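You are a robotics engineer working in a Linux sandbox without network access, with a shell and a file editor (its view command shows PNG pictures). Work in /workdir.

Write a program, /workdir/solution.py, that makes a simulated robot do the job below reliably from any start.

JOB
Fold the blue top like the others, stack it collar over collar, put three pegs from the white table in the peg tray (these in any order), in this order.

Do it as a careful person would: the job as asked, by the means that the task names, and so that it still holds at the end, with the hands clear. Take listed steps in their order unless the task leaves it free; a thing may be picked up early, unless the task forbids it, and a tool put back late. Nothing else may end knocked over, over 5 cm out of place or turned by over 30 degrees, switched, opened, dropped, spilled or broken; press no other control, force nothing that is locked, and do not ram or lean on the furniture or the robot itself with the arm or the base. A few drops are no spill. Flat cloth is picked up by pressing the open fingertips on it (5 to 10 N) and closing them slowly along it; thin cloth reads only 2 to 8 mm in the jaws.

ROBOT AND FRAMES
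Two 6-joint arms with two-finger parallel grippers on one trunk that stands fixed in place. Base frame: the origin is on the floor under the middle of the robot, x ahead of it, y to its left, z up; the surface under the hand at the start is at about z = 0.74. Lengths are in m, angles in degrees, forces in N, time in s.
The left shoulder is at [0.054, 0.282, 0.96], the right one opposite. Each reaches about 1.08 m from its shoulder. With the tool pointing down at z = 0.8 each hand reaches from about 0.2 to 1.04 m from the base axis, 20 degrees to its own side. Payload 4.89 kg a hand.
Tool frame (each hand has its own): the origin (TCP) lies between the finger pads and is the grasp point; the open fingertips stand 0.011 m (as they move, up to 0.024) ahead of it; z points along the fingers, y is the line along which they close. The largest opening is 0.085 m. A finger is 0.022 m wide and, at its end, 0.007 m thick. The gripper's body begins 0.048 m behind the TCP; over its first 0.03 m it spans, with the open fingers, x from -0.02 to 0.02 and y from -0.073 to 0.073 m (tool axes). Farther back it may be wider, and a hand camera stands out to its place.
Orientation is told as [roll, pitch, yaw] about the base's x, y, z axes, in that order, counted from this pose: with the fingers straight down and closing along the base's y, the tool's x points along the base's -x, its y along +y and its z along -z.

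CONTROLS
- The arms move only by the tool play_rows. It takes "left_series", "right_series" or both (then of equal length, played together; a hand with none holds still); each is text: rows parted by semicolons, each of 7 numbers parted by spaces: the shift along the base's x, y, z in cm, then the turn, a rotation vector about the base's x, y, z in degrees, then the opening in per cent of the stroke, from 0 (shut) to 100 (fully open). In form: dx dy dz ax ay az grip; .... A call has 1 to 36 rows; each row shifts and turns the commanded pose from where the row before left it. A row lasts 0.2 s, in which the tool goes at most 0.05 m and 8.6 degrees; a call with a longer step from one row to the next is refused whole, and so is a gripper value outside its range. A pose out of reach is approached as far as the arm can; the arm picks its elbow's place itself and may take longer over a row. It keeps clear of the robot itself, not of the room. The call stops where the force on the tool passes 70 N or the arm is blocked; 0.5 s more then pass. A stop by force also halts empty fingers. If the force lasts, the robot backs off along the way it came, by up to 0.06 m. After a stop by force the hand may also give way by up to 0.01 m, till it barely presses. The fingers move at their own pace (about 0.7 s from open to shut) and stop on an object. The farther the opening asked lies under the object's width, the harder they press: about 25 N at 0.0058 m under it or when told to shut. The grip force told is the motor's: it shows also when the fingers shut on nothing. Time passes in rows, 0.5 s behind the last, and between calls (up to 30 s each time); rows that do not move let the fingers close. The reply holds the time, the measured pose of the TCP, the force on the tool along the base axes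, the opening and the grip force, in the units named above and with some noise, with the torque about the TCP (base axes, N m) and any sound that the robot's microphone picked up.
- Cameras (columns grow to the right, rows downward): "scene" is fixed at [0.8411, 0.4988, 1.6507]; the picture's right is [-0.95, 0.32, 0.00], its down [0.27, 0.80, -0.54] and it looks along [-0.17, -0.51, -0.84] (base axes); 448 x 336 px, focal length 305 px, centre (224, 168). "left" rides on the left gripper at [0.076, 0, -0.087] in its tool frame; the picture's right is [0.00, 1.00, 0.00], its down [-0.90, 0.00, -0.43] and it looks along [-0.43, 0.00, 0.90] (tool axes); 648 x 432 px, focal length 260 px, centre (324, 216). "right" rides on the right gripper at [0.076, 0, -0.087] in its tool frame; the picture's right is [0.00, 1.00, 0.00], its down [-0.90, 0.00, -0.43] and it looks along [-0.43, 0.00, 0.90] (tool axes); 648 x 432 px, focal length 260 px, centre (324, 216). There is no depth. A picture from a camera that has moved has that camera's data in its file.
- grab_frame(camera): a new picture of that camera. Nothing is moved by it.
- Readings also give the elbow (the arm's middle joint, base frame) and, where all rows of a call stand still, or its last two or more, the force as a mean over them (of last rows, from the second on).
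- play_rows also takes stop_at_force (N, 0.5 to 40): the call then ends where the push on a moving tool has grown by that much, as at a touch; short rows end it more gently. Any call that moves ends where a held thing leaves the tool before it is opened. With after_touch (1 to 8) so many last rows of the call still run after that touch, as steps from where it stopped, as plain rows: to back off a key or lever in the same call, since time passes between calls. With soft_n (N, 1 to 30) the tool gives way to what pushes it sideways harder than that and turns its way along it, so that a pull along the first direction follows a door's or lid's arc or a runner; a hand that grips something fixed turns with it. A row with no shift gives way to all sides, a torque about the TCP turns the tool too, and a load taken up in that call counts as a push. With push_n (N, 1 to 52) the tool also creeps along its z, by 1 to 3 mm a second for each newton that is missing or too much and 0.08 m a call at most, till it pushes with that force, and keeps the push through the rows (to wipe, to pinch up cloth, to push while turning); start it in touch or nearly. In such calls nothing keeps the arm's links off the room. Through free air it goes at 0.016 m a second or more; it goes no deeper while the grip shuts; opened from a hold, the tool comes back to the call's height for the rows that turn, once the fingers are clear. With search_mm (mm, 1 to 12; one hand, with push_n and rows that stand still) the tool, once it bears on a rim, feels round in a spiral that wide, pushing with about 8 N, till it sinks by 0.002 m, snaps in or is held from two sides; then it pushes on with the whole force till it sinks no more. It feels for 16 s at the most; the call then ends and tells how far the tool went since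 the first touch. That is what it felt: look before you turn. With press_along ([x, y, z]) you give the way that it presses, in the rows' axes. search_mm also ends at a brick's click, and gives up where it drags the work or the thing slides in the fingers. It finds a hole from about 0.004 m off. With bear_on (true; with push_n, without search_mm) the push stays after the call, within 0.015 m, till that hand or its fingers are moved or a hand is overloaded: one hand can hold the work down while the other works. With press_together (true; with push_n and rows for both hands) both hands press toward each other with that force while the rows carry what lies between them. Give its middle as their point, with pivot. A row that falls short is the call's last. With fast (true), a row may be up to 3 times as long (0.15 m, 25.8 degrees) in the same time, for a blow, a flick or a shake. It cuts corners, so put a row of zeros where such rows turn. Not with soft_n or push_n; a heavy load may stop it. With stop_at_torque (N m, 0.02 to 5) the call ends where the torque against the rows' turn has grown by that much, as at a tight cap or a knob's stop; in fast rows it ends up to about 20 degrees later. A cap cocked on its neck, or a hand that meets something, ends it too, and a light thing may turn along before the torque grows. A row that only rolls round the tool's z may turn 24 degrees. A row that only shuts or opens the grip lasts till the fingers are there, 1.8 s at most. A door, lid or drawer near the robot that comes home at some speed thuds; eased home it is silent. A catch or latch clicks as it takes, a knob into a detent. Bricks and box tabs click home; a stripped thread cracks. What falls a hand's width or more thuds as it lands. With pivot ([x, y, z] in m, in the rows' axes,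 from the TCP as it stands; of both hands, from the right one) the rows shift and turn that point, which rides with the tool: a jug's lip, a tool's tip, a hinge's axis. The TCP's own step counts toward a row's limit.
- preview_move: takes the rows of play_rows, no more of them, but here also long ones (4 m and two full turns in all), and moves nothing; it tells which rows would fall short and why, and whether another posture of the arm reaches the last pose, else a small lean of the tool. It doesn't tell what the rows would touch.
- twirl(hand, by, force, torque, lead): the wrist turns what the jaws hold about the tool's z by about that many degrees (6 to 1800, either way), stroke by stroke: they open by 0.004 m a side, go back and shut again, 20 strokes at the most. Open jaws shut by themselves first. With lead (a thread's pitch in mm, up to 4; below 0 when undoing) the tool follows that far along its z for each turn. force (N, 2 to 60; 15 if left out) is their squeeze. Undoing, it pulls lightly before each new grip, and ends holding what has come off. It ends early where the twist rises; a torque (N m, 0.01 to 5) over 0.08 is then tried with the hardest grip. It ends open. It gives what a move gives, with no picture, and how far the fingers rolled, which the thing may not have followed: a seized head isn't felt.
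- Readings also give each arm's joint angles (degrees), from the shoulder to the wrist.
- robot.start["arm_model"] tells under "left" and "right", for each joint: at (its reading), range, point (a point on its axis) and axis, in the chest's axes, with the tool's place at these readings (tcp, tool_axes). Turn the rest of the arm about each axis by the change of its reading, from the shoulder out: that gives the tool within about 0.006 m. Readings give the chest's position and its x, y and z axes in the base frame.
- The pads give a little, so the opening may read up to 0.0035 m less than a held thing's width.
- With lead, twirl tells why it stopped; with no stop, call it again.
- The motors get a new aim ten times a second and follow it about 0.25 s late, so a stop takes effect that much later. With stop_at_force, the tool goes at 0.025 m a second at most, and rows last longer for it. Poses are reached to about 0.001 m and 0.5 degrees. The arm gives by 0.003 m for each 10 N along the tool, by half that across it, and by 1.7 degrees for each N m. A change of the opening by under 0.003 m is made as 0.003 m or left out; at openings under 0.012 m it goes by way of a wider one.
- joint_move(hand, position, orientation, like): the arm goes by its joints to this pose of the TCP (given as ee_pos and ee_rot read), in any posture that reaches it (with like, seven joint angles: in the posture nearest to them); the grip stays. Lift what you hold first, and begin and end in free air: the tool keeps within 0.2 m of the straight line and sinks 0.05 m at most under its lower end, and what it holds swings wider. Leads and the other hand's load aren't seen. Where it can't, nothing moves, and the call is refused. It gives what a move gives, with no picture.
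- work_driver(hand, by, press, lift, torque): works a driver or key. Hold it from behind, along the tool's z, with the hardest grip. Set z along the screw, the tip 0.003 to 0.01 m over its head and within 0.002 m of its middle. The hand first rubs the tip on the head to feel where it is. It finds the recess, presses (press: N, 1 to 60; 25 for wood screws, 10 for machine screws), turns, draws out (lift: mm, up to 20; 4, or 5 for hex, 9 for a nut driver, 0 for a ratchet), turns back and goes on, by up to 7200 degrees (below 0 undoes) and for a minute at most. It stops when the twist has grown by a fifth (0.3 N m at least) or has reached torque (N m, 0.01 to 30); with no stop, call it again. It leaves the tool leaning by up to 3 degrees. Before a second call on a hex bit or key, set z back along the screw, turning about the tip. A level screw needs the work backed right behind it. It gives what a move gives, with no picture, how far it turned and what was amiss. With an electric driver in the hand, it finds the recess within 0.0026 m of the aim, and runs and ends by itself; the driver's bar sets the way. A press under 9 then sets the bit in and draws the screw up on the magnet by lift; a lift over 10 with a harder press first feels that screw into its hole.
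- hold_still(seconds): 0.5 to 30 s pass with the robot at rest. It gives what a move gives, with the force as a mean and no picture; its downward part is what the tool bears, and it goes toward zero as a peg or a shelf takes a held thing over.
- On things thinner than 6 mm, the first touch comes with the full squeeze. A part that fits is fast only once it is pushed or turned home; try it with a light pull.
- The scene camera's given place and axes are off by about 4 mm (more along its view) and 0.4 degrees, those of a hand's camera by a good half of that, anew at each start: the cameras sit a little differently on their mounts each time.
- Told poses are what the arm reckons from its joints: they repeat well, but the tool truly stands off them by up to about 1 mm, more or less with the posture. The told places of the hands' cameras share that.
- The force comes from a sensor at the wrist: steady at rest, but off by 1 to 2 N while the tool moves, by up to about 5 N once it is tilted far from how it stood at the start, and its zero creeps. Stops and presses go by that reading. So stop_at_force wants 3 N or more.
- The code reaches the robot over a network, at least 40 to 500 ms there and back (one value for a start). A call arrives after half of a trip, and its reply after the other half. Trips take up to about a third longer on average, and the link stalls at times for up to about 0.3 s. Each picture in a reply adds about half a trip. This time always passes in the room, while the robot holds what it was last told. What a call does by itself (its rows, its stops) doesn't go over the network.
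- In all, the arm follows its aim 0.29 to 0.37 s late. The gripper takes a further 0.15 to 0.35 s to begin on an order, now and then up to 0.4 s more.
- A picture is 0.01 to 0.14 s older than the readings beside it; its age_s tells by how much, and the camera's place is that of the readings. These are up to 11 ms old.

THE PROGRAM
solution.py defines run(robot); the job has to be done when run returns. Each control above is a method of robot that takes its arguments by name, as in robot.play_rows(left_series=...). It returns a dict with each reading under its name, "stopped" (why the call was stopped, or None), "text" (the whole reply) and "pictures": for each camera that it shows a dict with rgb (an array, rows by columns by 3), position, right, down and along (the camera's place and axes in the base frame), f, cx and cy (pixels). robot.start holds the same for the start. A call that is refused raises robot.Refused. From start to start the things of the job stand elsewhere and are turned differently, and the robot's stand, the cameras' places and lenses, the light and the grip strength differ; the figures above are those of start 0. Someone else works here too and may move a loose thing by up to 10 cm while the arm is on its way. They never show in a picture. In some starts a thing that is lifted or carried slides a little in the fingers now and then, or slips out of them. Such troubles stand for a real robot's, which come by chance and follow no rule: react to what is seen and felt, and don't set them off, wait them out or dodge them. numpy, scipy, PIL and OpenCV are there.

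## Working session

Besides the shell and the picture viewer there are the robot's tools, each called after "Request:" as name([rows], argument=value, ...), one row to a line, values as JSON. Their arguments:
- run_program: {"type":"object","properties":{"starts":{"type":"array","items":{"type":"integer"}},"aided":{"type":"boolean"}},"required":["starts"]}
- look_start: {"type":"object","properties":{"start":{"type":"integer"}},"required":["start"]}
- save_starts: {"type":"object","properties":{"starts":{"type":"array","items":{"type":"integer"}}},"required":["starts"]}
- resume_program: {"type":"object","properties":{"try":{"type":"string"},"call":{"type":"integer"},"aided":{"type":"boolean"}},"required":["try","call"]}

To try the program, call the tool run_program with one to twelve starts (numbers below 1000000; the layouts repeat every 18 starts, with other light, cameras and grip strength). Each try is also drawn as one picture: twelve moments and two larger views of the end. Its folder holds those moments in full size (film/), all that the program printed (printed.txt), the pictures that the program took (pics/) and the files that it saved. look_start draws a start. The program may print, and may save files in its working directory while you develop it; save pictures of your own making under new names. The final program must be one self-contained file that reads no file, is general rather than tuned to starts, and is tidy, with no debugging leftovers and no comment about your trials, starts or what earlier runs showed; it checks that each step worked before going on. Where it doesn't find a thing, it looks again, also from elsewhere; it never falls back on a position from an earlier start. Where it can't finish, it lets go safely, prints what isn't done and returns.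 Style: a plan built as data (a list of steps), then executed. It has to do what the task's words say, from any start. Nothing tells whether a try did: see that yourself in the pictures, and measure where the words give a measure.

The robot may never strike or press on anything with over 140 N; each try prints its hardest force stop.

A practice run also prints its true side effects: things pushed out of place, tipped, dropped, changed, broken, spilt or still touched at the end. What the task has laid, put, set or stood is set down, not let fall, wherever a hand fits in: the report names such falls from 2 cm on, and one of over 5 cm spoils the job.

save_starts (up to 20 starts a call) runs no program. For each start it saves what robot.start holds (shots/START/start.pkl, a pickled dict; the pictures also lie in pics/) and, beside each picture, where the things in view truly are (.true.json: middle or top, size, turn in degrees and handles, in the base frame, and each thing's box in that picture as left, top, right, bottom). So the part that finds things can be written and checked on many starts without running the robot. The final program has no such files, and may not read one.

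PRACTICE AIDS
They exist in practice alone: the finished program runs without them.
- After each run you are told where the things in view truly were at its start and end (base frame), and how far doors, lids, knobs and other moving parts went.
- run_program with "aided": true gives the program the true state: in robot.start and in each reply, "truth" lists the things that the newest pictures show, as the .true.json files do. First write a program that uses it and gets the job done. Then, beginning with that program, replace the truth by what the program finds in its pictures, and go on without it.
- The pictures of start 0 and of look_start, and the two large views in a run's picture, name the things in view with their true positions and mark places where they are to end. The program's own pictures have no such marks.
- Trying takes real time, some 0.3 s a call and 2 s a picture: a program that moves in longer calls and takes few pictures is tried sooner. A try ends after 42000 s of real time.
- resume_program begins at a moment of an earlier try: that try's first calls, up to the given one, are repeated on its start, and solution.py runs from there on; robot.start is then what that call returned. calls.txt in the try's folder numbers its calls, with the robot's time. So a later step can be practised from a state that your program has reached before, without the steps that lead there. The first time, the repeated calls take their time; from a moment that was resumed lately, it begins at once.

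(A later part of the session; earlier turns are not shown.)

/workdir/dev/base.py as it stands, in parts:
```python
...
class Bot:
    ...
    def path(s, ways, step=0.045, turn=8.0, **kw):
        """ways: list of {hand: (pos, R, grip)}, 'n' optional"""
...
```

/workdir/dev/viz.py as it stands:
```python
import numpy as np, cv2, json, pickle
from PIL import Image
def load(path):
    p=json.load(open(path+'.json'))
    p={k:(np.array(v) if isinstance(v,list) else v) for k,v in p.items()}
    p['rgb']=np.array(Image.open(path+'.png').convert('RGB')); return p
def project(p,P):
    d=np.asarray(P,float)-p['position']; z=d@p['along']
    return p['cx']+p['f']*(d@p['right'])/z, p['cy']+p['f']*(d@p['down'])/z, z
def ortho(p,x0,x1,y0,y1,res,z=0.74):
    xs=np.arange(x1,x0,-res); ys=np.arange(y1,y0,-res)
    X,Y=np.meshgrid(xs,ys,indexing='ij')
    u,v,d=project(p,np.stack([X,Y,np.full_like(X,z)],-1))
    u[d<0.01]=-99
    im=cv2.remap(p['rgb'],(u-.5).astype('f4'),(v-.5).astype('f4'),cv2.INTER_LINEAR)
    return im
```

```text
press          t=131.2 wall=3507 | l [0.7392, 0.1614, 0.7619] [-0.4, -0.2, 3.1] F[-1.4, 0.0, 7.6] w0.0588 ff2 | r [0.7524, -0.0918, 0.7591] [0.0, 0.1, 2.8] F[-1.0, 0.3, 3.1] w0.0585 ff0 None
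pinched        t=135.0 wall=3593 | l [0.738, 0.1618, 0.7689] [0.0, 0.0, 3.0] F[-0.7, 0.1, 0.8] w0.0027 ff29 | r [0.7525, -0.0912, 0.7711] [0.0, -0.1, 2.8] F[-0.1, 0.0, -0.2] w0.0000 ff24 None
Traceback (most recent call last):
  File "solution.py", line 199, in run
    for f in ([do_hem, do_sleeves] if HEMFIRST else [do_sleeves, do_hem]): f()
                                                                           ~^^
  File "solution.py", line 189, in do_hem
    pinch({h: (e[h], -v*SIDE[h]) for h in SIDE})
    ~~~~~^^^^^^^^^^^^^^^^^^^^^^^^^^^^^^^^^^^^^^^
  File "solution.py", line 144, in pinch
    raise RuntimeError('pinch failed')
RuntimeError: pinch failed

start 163: the program ran to its end; ended at 93 s after 30 calls; force stops 1, the hardest at 70 N; side effects: none; picture: runs/006_start163/film.png
truly, at the start (base frame, m): blue pyjama top middle [0.548, 0.42, 0.771], its own corners (two of the hem, then the upper outer ends) [[0.503, 0.312, 0.746], [0.591, 0.413, 0.746], [0.559, 0.414, 0.75], [0.461, 0.372, 0.745]], the middle of its top edge [0.557, 0.488, 0.748], 21% lying open; peg middle [0.732, -0.132, 0.748], turned 78.0 degrees; pot top [0.45, -0.461, 0.744], turned 56.0 degrees; peg middle [0.518, -0.043, 0.748], turned -86.0 degrees; peg middle [0.459, -0.184, 0.748], turned -156.0 degrees; wash basket middle [0.548, 0.42, 0.767], turned 4.0 degrees; folded pyjama top middle [0.72, -0.38, 0.771], turned -111.0 degrees; folded pyjama top middle [0.715, -0.385, 0.75], turned -113.0 degrees; peg tray middle [0.45, -0.461, 0.76], turned 56.0 degrees
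truly, at the end (base frame, m): blue pyjama top middle [0.453, 0.027, 0.76], its own corners (two of the hem, then the upper outer ends) [[0.429, 0.111, 0.752], [0.404, 0.081, 0.782], [0.385, -0.097, 0.754], [0.432, 0.1, 0.741]], the middle of its top edge [0.503, -0.034, 0.742], 22% lying open; peg middle [0.464, -0.465, 0.752], turned 138.0 degrees; pot top [0.45, -0.449, 0.744], turned 56.0 degrees; peg middle [0.44, -0.458, 0.752], turned -34.0 degrees; peg middle [0.47, -0.215, 0.748], turned -153.0 degrees
4] w0.0456 ff2 None
pinched        t=52.5 wall=1026 | l [0.6197, 0.2007, 0.8599] [0.2, -0.1, 0.0] F[-0.1, -0.7, -0.7] w0.0083 ff18 | r [0.6653, 0.0084, 0.774] [-0.3, 0.1, 13.5] F[0.3, 0.2, 0.4] w0.0051 ff17 None
lay2           t=59.1 wall=1334 | l [0.5599, 0.2493, 0.9802] [0.1, 0.1, 0.1] F[0.2, 0.6, -0.2] w0.0851 ff0 | r [0.6205, -0.1809, 0.9993] [0.1, -0.2, 0.1] F[0.7, -0.4, 0.2] w0.0051 ff17 None
lay2 ([[0.516, -0.177, 0.744], [0.628, -0.185, 0.97], [0.701, -0.048, 0.741], [0.632, 0.048, 0.741]], [0.665, 0.085, 0.742], 0.28, 1.001)
corner 3
press          t=61.9 wall=1477 | l [0.632, 0.0332, 0.7676] [-0.2, -0.4, -2.7] F[-0.8, 0.2, 12.0] w0.0464 ff3 | r [0.6203, -0.1803, 0.9996] [0.1, -0.2, 0.1] F[0.9, -0.3, 0.3] w0.0051 ff16 None
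pinched        t=64.6 wall=1686 | l [0.6316, 0.0343, 0.7723] [-0.1, 0.2, -3.1] F[0.9, -0.5, 3.8] w0.0077 ff20 | r [0.6204, -0.1803, 0.9995] [0.1, -0.2, 0.1] F[0.7, -0.1, 0.5] w0.0051 ff16 None
lay3           t=68.1 wall=1923 | l [0.8143, 0.2602, 1.0971] [0.4, 0.3, -0.1] F[-0.6, 0.2, 0.1] w0.0000 ff0 | r [0.8158, -0.2104, 1.0991] [-0.2, 0.1, -0.2] F[0.3, 0.1, -0.4] w0.0051 ff16 stopped in row 13 (left hand): the held thing left the tool; the commanded pose is now the measured one
diag           t=70.4 wall=2037 | l [0.8139, 0.2602, 1.1975] [0.4, 0.2, -0.2] F[-0.3, 0.6, -0.1] w0.0512 ff0 | r [0.8149, -0.2108, 1.183] [-0.2, 0.0, -0.2] F[0.1, -0.4, 0.7] w0.0515 ff0 None
diag ([[0.746, -0.193, 0.745], [0.762, -0.224, 0.798], [0.848, -0.314, 0.758], [0.702, -0.195, 0.744]], [0.887, -0.228, 0.742], 0.2, 0.831)
press          t=75.5 wall=2196 | l [0.7496, -0.2166, 0.7718] [1.7, -12.4, -39.4] F[-0.9, 2.8, 16.3] w0.0461 ff3 | r [0.8504, -0.2988, 0.7668] [0.5, -0.4, -39.2] F[1.1, 0.4, 10.0] w0.0456 ff2 None
pinched        t=78.9 wall=2578 | l [0.7494, -0.2159, 0.7743] [1.0, -12.1, -39.2] F[2.9, 2.5, 13.3] w0.0096 ff24 | r [0.8495, -0.2995, 0.7723] [-0.3, 0.2, -39.2] F[0.7, -0.2, 0.9] w0.0045 ff26 None
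half span 0.06521688815023301
lay4           t=88.2 wall=3247 | l [0.4224, 0.085, 0.7751] [0.3, 0.5, -89.9] F[5.3, 0.6, 22.5] w0.0083 ff22 | r [0.4208, -0.0447, 0.7752] [-0.3, 0.0, 90.0] F[2.3, -0.3, 4.4] w0.0040 ff25 None
flat           t=92.5 wall=3417 | l [0.5459, 0.1608, 1.1608] [-1.0, 3.2, 0.1] F[-0.2, -0.1, -0.6] w0.0851 ff0 | r [0.55, -0.1203, 1.1682] [0.2, 3.3, 0.0] F[0.4, -0.1, 0.1] w0.0851 ff0 None
flat ([[0.429, 0.111, 0.752], [0.404, 0.081, 0.782], [0.385, -0.097, 0.754], [0.432, 0.1, 0.741]], [0.503, -0.034, 0.742], 0.22, 0.818)

start 181: the program ran to its end; ended at 181 s after 68 calls; force stops 2, the hardest at 70 N; side effects: none; picture: runs/006_start181/film.png
truly, at the start (base frame, m): blue pyjama top middle [0.548, 0.42, 0.771], its own corners (two of the hem, then the upper outer ends) [[0.503, 0.312, 0.746], [0.591, 0.413, 0.746], [0.559, 0.414, 0.75], [0.461, 0.372, 0.745]], the middle of its top edge [0.557, 0.488, 0.748], 21% lying open; peg middle [0.732, -0.132, 0.748], turned 78.0 degrees; pot top [0.45, -0.461, 0.744], turned 56.0 degrees; peg middle [0.518, -0.043, 0.748], turned -86.0 degrees; peg middle [0.459, -0.184, 0.748], turned -156.0 degrees; folded pyjama top middle [0.72, -0.38, 0.771], turned -111.0 degrees; folded pyjama top middle [0.715, -0.385, 0.75], turned -113.0 degrees; wash basket middle [0.548, 0.42, 0.767], turned 4.0 degrees; peg tray middle [0.45, -0.461, 0.76], turned 56.0 degrees
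truly, at the end (base frame, m): blue pyjama top middle [0.725, -0.364, 0.789], its own corners (two of the hem, then the upper outer ends) [[0.818, -0.362, 0.791], [0.79, -0.467, 0.797], [0.647, -0.444, 0.782], [0.756, -0.175, 0.741]], the middle of its top edge [0.792, -0.398, 0.8], 31% lying open; peg middle [0.703, -0.263, 0.748], turned 66.0 degrees; pot top [0.444, -0.459, 0.744], turned 57.0 degrees; peg middle [0.447, -0.459, 0.752], turned -34.0 degrees; peg middle [0.424, -0.441, 0.753], turned 55.0 degrees; folded pyjama top middle [0.718, -0.39, 0.771], turned -112.0 degrees; folded pyjama top middle [0.713, -0.393, 0.75], turned -115.0 degrees; wash basket middle [0.551, 0.429, 0.767], turned 2.0 degrees; peg tray middle [0.444, -0.459, 0.76], turned 57.0 degrees
ol; the commanded pose is now the measured one
fold left 0.16884646636709094 0.14863670326988818 0.03915353363290906
fold right 0.17547737884239528 0.1543644703507858 0.03252262115760472
sleeves        t=141.0 wall=3791 | l [0.5505, 0.1599, 1.1692] [0.0, 2.9, -0.1] F[-0.3, -0.5, 0.2] w0.0851 ff0 | r [0.5502, -0.1197, 1.1695] [-0.2, 2.6, -0.3] F[0.2, 0.5, -1.2] w0.0847 ff0 None
sleeves ([[0.803, 0.082, 0.759], [0.81, -0.049, 0.755], [0.505, -0.206, 0.748], [0.483, 0.233, 0.741]], [0.477, 0.02, 0.749], 0.65, 0.779)
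L 0.32951500952455026
press          t=145.7 wall=3822 | l [0.4879, 0.1019, 0.7666] [-0.1, -0.1, -90.3] F[-1.0, 0.5, 9.0] w0.0325 ff1 | r [0.4877, -0.0625, 0.7665] [0.0, 0.3, 90.1] F[0.5, -0.5, 8.7] w0.0325 ff0 None
pinched        t=148.6 wall=3905 | l [0.4885, 0.1021, 0.7743] [0.0, 0.4, -90.2] F[0.1, 0.0, 0.0] w0.0000 ff25 | r [0.487, -0.0614, 0.7743] [0.2, -0.1, 89.4] F[0.0, 0.3, -0.8] w0.0021 ff11 stopped in row 10 (left hand): the held thing left the tool; the commanded pose is now the measured one
press          t=151.1 wall=3971 | l [0.5009, 0.102, 0.7664] [-0.3, -0.1, -90.3] F[-1.7, 1.6, 13.0] w0.0325 ff2 | r [0.4869, -0.0615, 0.7745] [0.1, 0.0, 89.4] F[0.3, -0.1, -0.5] w0.0021 ff12 None
pinched        t=154.6 wall=4094 | l [0.5002, 0.1019, 0.7717] [0.3, -0.1, -90.5] F[-0.2, -0.3, 0.8] w0.0028 ff31 | r [0.487, -0.0614, 0.7744] [0.2, 0.0, 89.4] F[0.3, -0.2, -0.4] w0.0021 ff11 None
half           t=162.8 wall=4229 | l [0.5496, 0.16, 1.1705] [0.0, 3.3, 0.1] F[-0.4, 0.0, -0.1] w0.0851 ff0 | r [0.5495, -0.1197, 1.1703] [-0.2, 2.8, 0.2] F[0.9, 0.7, -0.9] w0.0851 ff0 None
half ([[0.813, 0.06, 0.756], [0.82, -0.041, 0.753], [0.659, -0.111, 0.741], [0.68, 0.202, 0.743]], [0.8, 0.018, 0.754], 0.32, 0.802)
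bundle 0.21213524715230223 0.3201929396906086
press          t=169.4 wall=4295 | l [0.4999, 0.3503, 1.1001] [0.0, 3.3, 0.0] F[-0.4, -0.4, 0.4] w0.0851 ff0 | r [0.7188, -0.0934, 0.7614] [0.4, 0.2, -0.7] F[0.3, 1.4, 6.8] w0.0623 ff3 None
pinched        t=172.9 wall=4446 | l [0.4998, 0.3503, 1.1001] [0.0, 3.3, 0.0] F[-0.2, -0.3, 0.4] w0.0851 ff0 | r [0.7183, -0.0947, 0.7736] [-0.2, -0.2, -0.4] F[-0.3, -0.5, 9.4] w0.0063 ff26 None
end ([[0.818, -0.362, 0.791], [0.79, -0.467, 0.797], [0.647, -0.444, 0.782], [0.756, -0.175, 0.741]], [0.792, -0.398, 0.8], 0.31, 0.832)
end            t=180.7 wall=4677 | l [0.5001, 0.3503, 1.1] [0.0, 3.4, 0.0] F[-0.5, -0.2, 0.2] w0.0851 ff0 | r [0.6547, -0.3547, 1.0507] [-0.1, 0.3, -21.0] F[0.1, -0.2, -0.1] w0.0851 ff0 None

start 199: the program ran to its end; ended at 125 s after 47 calls; force stops 2, the hardest at 70 N; side effects: pj top is still touched; peg was let fall 3 cm into its place; picture: runs/006_start199/film.png
truly, at the start (base frame, m): blue pyjama top middle [0.548, 0.42, 0.771], its own corners (two of the hem, then the upper outer ends) [[0.503, 0.312, 0.746], [0.591, 0.413, 0.746], [0.559, 0.414, 0.75], [0.461, 0.372, 0.745]], the middle of its top edge [0.557, 0.488, 0.748], 21% lying open; peg middle [0.732, -0.132, 0.748], turned 78.0 degrees; pot top [0.45, -0.461, 0.744], turned 56.0 degrees; peg middle [0.518, -0.043, 0.748], turned -86.0 degrees; peg middle [0.459, -0.184, 0.748], turned -156.0 degrees; wash basket middle [0.548, 0.42, 0.767], turned 4.0 degrees; folded pyjama top middle [0.72, -0.38, 0.771], turned -111.0 degrees; folded pyjama top middle [0.715, -0.385, 0.75], turned -113.0 degrees; peg tray middle [0.45, -0.461, 0.76], turned 56.0 degrees
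truly, at the end (base frame, m): blue pyjama top middle [0.547, 0.035, 0.747], its own corners (two of the hem, then the upper outer ends) [[0.765, 0.174, 0.743], [0.763, -0.003, 0.752], [0.456, -0.231, 0.752], [0.467, 0.274, 0.752]], the middle of its top edge [0.506, 0.02, 0.746], 62% lying open; peg middle [0.469, -0.434, 0.752], turned 149.0 degrees; pot top [0.447, -0.412, 0.744], turned 52.0 degrees; peg middle [0.43, -0.418, 0.752], turned -35.0 degrees; peg middle [0.441, -0.435, 0.769], turned -44.0 degrees; folded pyjama top middle [0.72, -0.38, 0.771], turned -111.0 degrees; folded pyjama top middle [0.715, -0.385, 0.75], turned -113.0 degrees; wash basket middle [0.551, 0.429, 0.767], turned 2.0 degrees; peg tray middle [0.447, -0.412, 0.76], turned 52.0 degrees
| r [0.4202, -0.1635, 0.7758] [-0.1, 0.1, 90.0] F[0.3, 0.2, -0.1] w0.0035 ff22 None
flat           t=92.0 wall=2654 | l [0.5495, 0.1599, 1.17] [0.3, 3.1, 0.3] F[0.6, 0.0, -0.8] w0.0853 ff0 | r [0.5501, -0.1202, 1.1698] [-0.2, 2.8, -0.1] F[-0.4, -0.2, -0.2] w0.0853 ff0 None
flat ([[0.753, 0.194, 0.745], [0.77, -0.13, 0.746], [0.407, -0.237, 0.755], [0.42, 0.276, 0.751]], [0.495, 0.022, 0.746], 0.76, 0.772)
press          t=95.8 wall=2699 | l [0.7234, 0.1713, 0.7612] [-0.2, 0.0, 2.0] F[1.2, 0.0, 3.9] w0.0583 ff1 | r [0.7391, -0.1097, 0.7604] [0.3, 0.0, 2.2] F[0.0, 0.4, 2.4] w0.0581 ff0 None
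pinched        t=99.2 wall=2890 | l [0.7237, 0.17, 0.7715] [-0.1, -0.2, 2.2] F[0.9, -5.4, -0.8] w0.0035 ff22 | r [0.7383, -0.1091, 0.7715] [0.6, 0.2, 2.5] F[-0.6, 5.4, 0.1] w0.0041 ff21 None
fold left 0.1622047965670928 0.13932033881479342 0.0457952034329072
fold right 0.1622047965670928 0.14144867212959022 0.0457952034329072
hem            t=111.3 wall=3156 | l [0.5506, 0.1613, 1.1694] [0.0, 2.9, 0.3] F[0.2, 0.0, -0.2] w0.0853 ff0 | r [0.5511, -0.1198, 1.1699] [0.1, 3.0, 0.1] F[-0.4, -0.2, -0.2] w0.0848 ff0 None
hem ([[0.761, 0.103, 0.749], [0.764, -0.027, 0.753], [0.451, -0.232, 0.752], [0.469, 0.272, 0.752]], [0.503, 0.016, 0.746], 0.6, 0.773)
press          t=115.8 wall=3200 | l [0.6925, 0.1774, 0.7604] [-0.3, 0.2, 1.8] F[-0.6, 0.3, 4.4] w0.0583 ff1 | r [0.7071, -0.1188, 0.759] [0.0, 0.3, 2.1] F[-0.3, -0.7, 0.4] w0.0583 ff0 None
pinched        t=119.4 wall=3279 | l [0.6908, 0.1772, 0.772] [0.4, 0.2, 2.3] F[0.1, 0.1, -0.3] w0.0000 ff17 | r [0.7094, -0.1192, 0.7733] [0.0, 0.2, 2.1] F[-0.3, -0.5, -0.3] w0.0000 ff17 None
press          t=121.3 wall=3324 | l [0.6926, 0.1651, 0.7613] [-0.4, -0.6, 2.2] F[0.7, -0.6, 5.9] w0.0591 ff2 | r [0.7081, -0.1072, 0.7586] [-0.1, -0.6, 2.1] F[-0.4, -0.6, 0.4] w0.0581 ff0 None
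pinched        t=124.9 wall=3461 | l [0.692, 0.1663, 0.7703] [0.3, 0.3, 2.0] F[0.9, 0.2, -0.4] w0.0027 ff22 | r [0.7083, -0.1067, 0.7721] [0.0, 0.1, 2.0] F[0.0, -0.1, 0.4] w0.0000 ff18 None
Traceback (most recent call last):
  File "solution.py", line 199, in run
    for f in ([do_hem, do_sleeves] if HEMFIRST else [do_sleeves, do_hem]): f()
                                                                           ~^^
  File "solution.py", line 196, in do_sleeves
    pinch({h: (e[h], -v*SIDE[h]) for h in SIDE})
    ~~~~~^^^^^^^^^^^^^^^^^^^^^^^^^^^^^^^^^^^^^^^
  File "solution.py", line 144, in pinch
    raise RuntimeError('pinch failed')
RuntimeError: pinch failed
```

```bash
cd /workdir && cat > dev/tops.py <<'EOF'
import sys, glob
sys.path.insert(0, 'dev')
from viz import *
def looks(run, zmin=1.0):
    out = []
    for f in sorted(glob.glob(f'runs/{run}/pics/*.json')):
        j = json.load(open(f))
        if 'scene' in f or '000_' in f: continue
        if j['position'][2] > zmin and j['along'][2] < -0.7: out.append(f[:-5])
    return out
def tile(f, box=(0.33, 0.9, -0.33, 0.36), res=0.0018, z=0.745):
    im = ortho(load(f), *box, res, z)
    for x in np.arange(np.ceil(box[0]*10)/10, box[1], 0.1):
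        for y in np.arange(np.ceil(box[2]*10)/10, box[3], 0.1):
            cv2.circle(im, (int((box[3]-y)/res), int((box[1]-x)/res)), 1, (255, 0, 0), -1)
    cv2.putText(im, f.split('/')[1][4:] + '/' + f.split('/')[-1], (3, 14), 0, 0.5, (255, 0, 0), 1)
    return im
def grid(ts, cols, out):
    while len(ts) % cols: ts.append(np.zeros_like(ts[0]))
    Image.fromarray(np.vstack([np.hstack(ts[i:i+cols]) for i in range(0, len(ts), cols)])).save(out)
EOF
python3 -c "
exec(open('dev/tops.py').read())
S=[1,19,37,55,73,91,109,127,145,163,181,199]
L={s:[f for f in looks(f'006_start{s}',1.2) if 'left' in f] for s in S}
grid([tile(L[s][0]) for s in S],4,'pics/a.png')
grid([tile(L[s][1]) for s in S],4,'pics/b.png')
"
```

```text
(no output)
```

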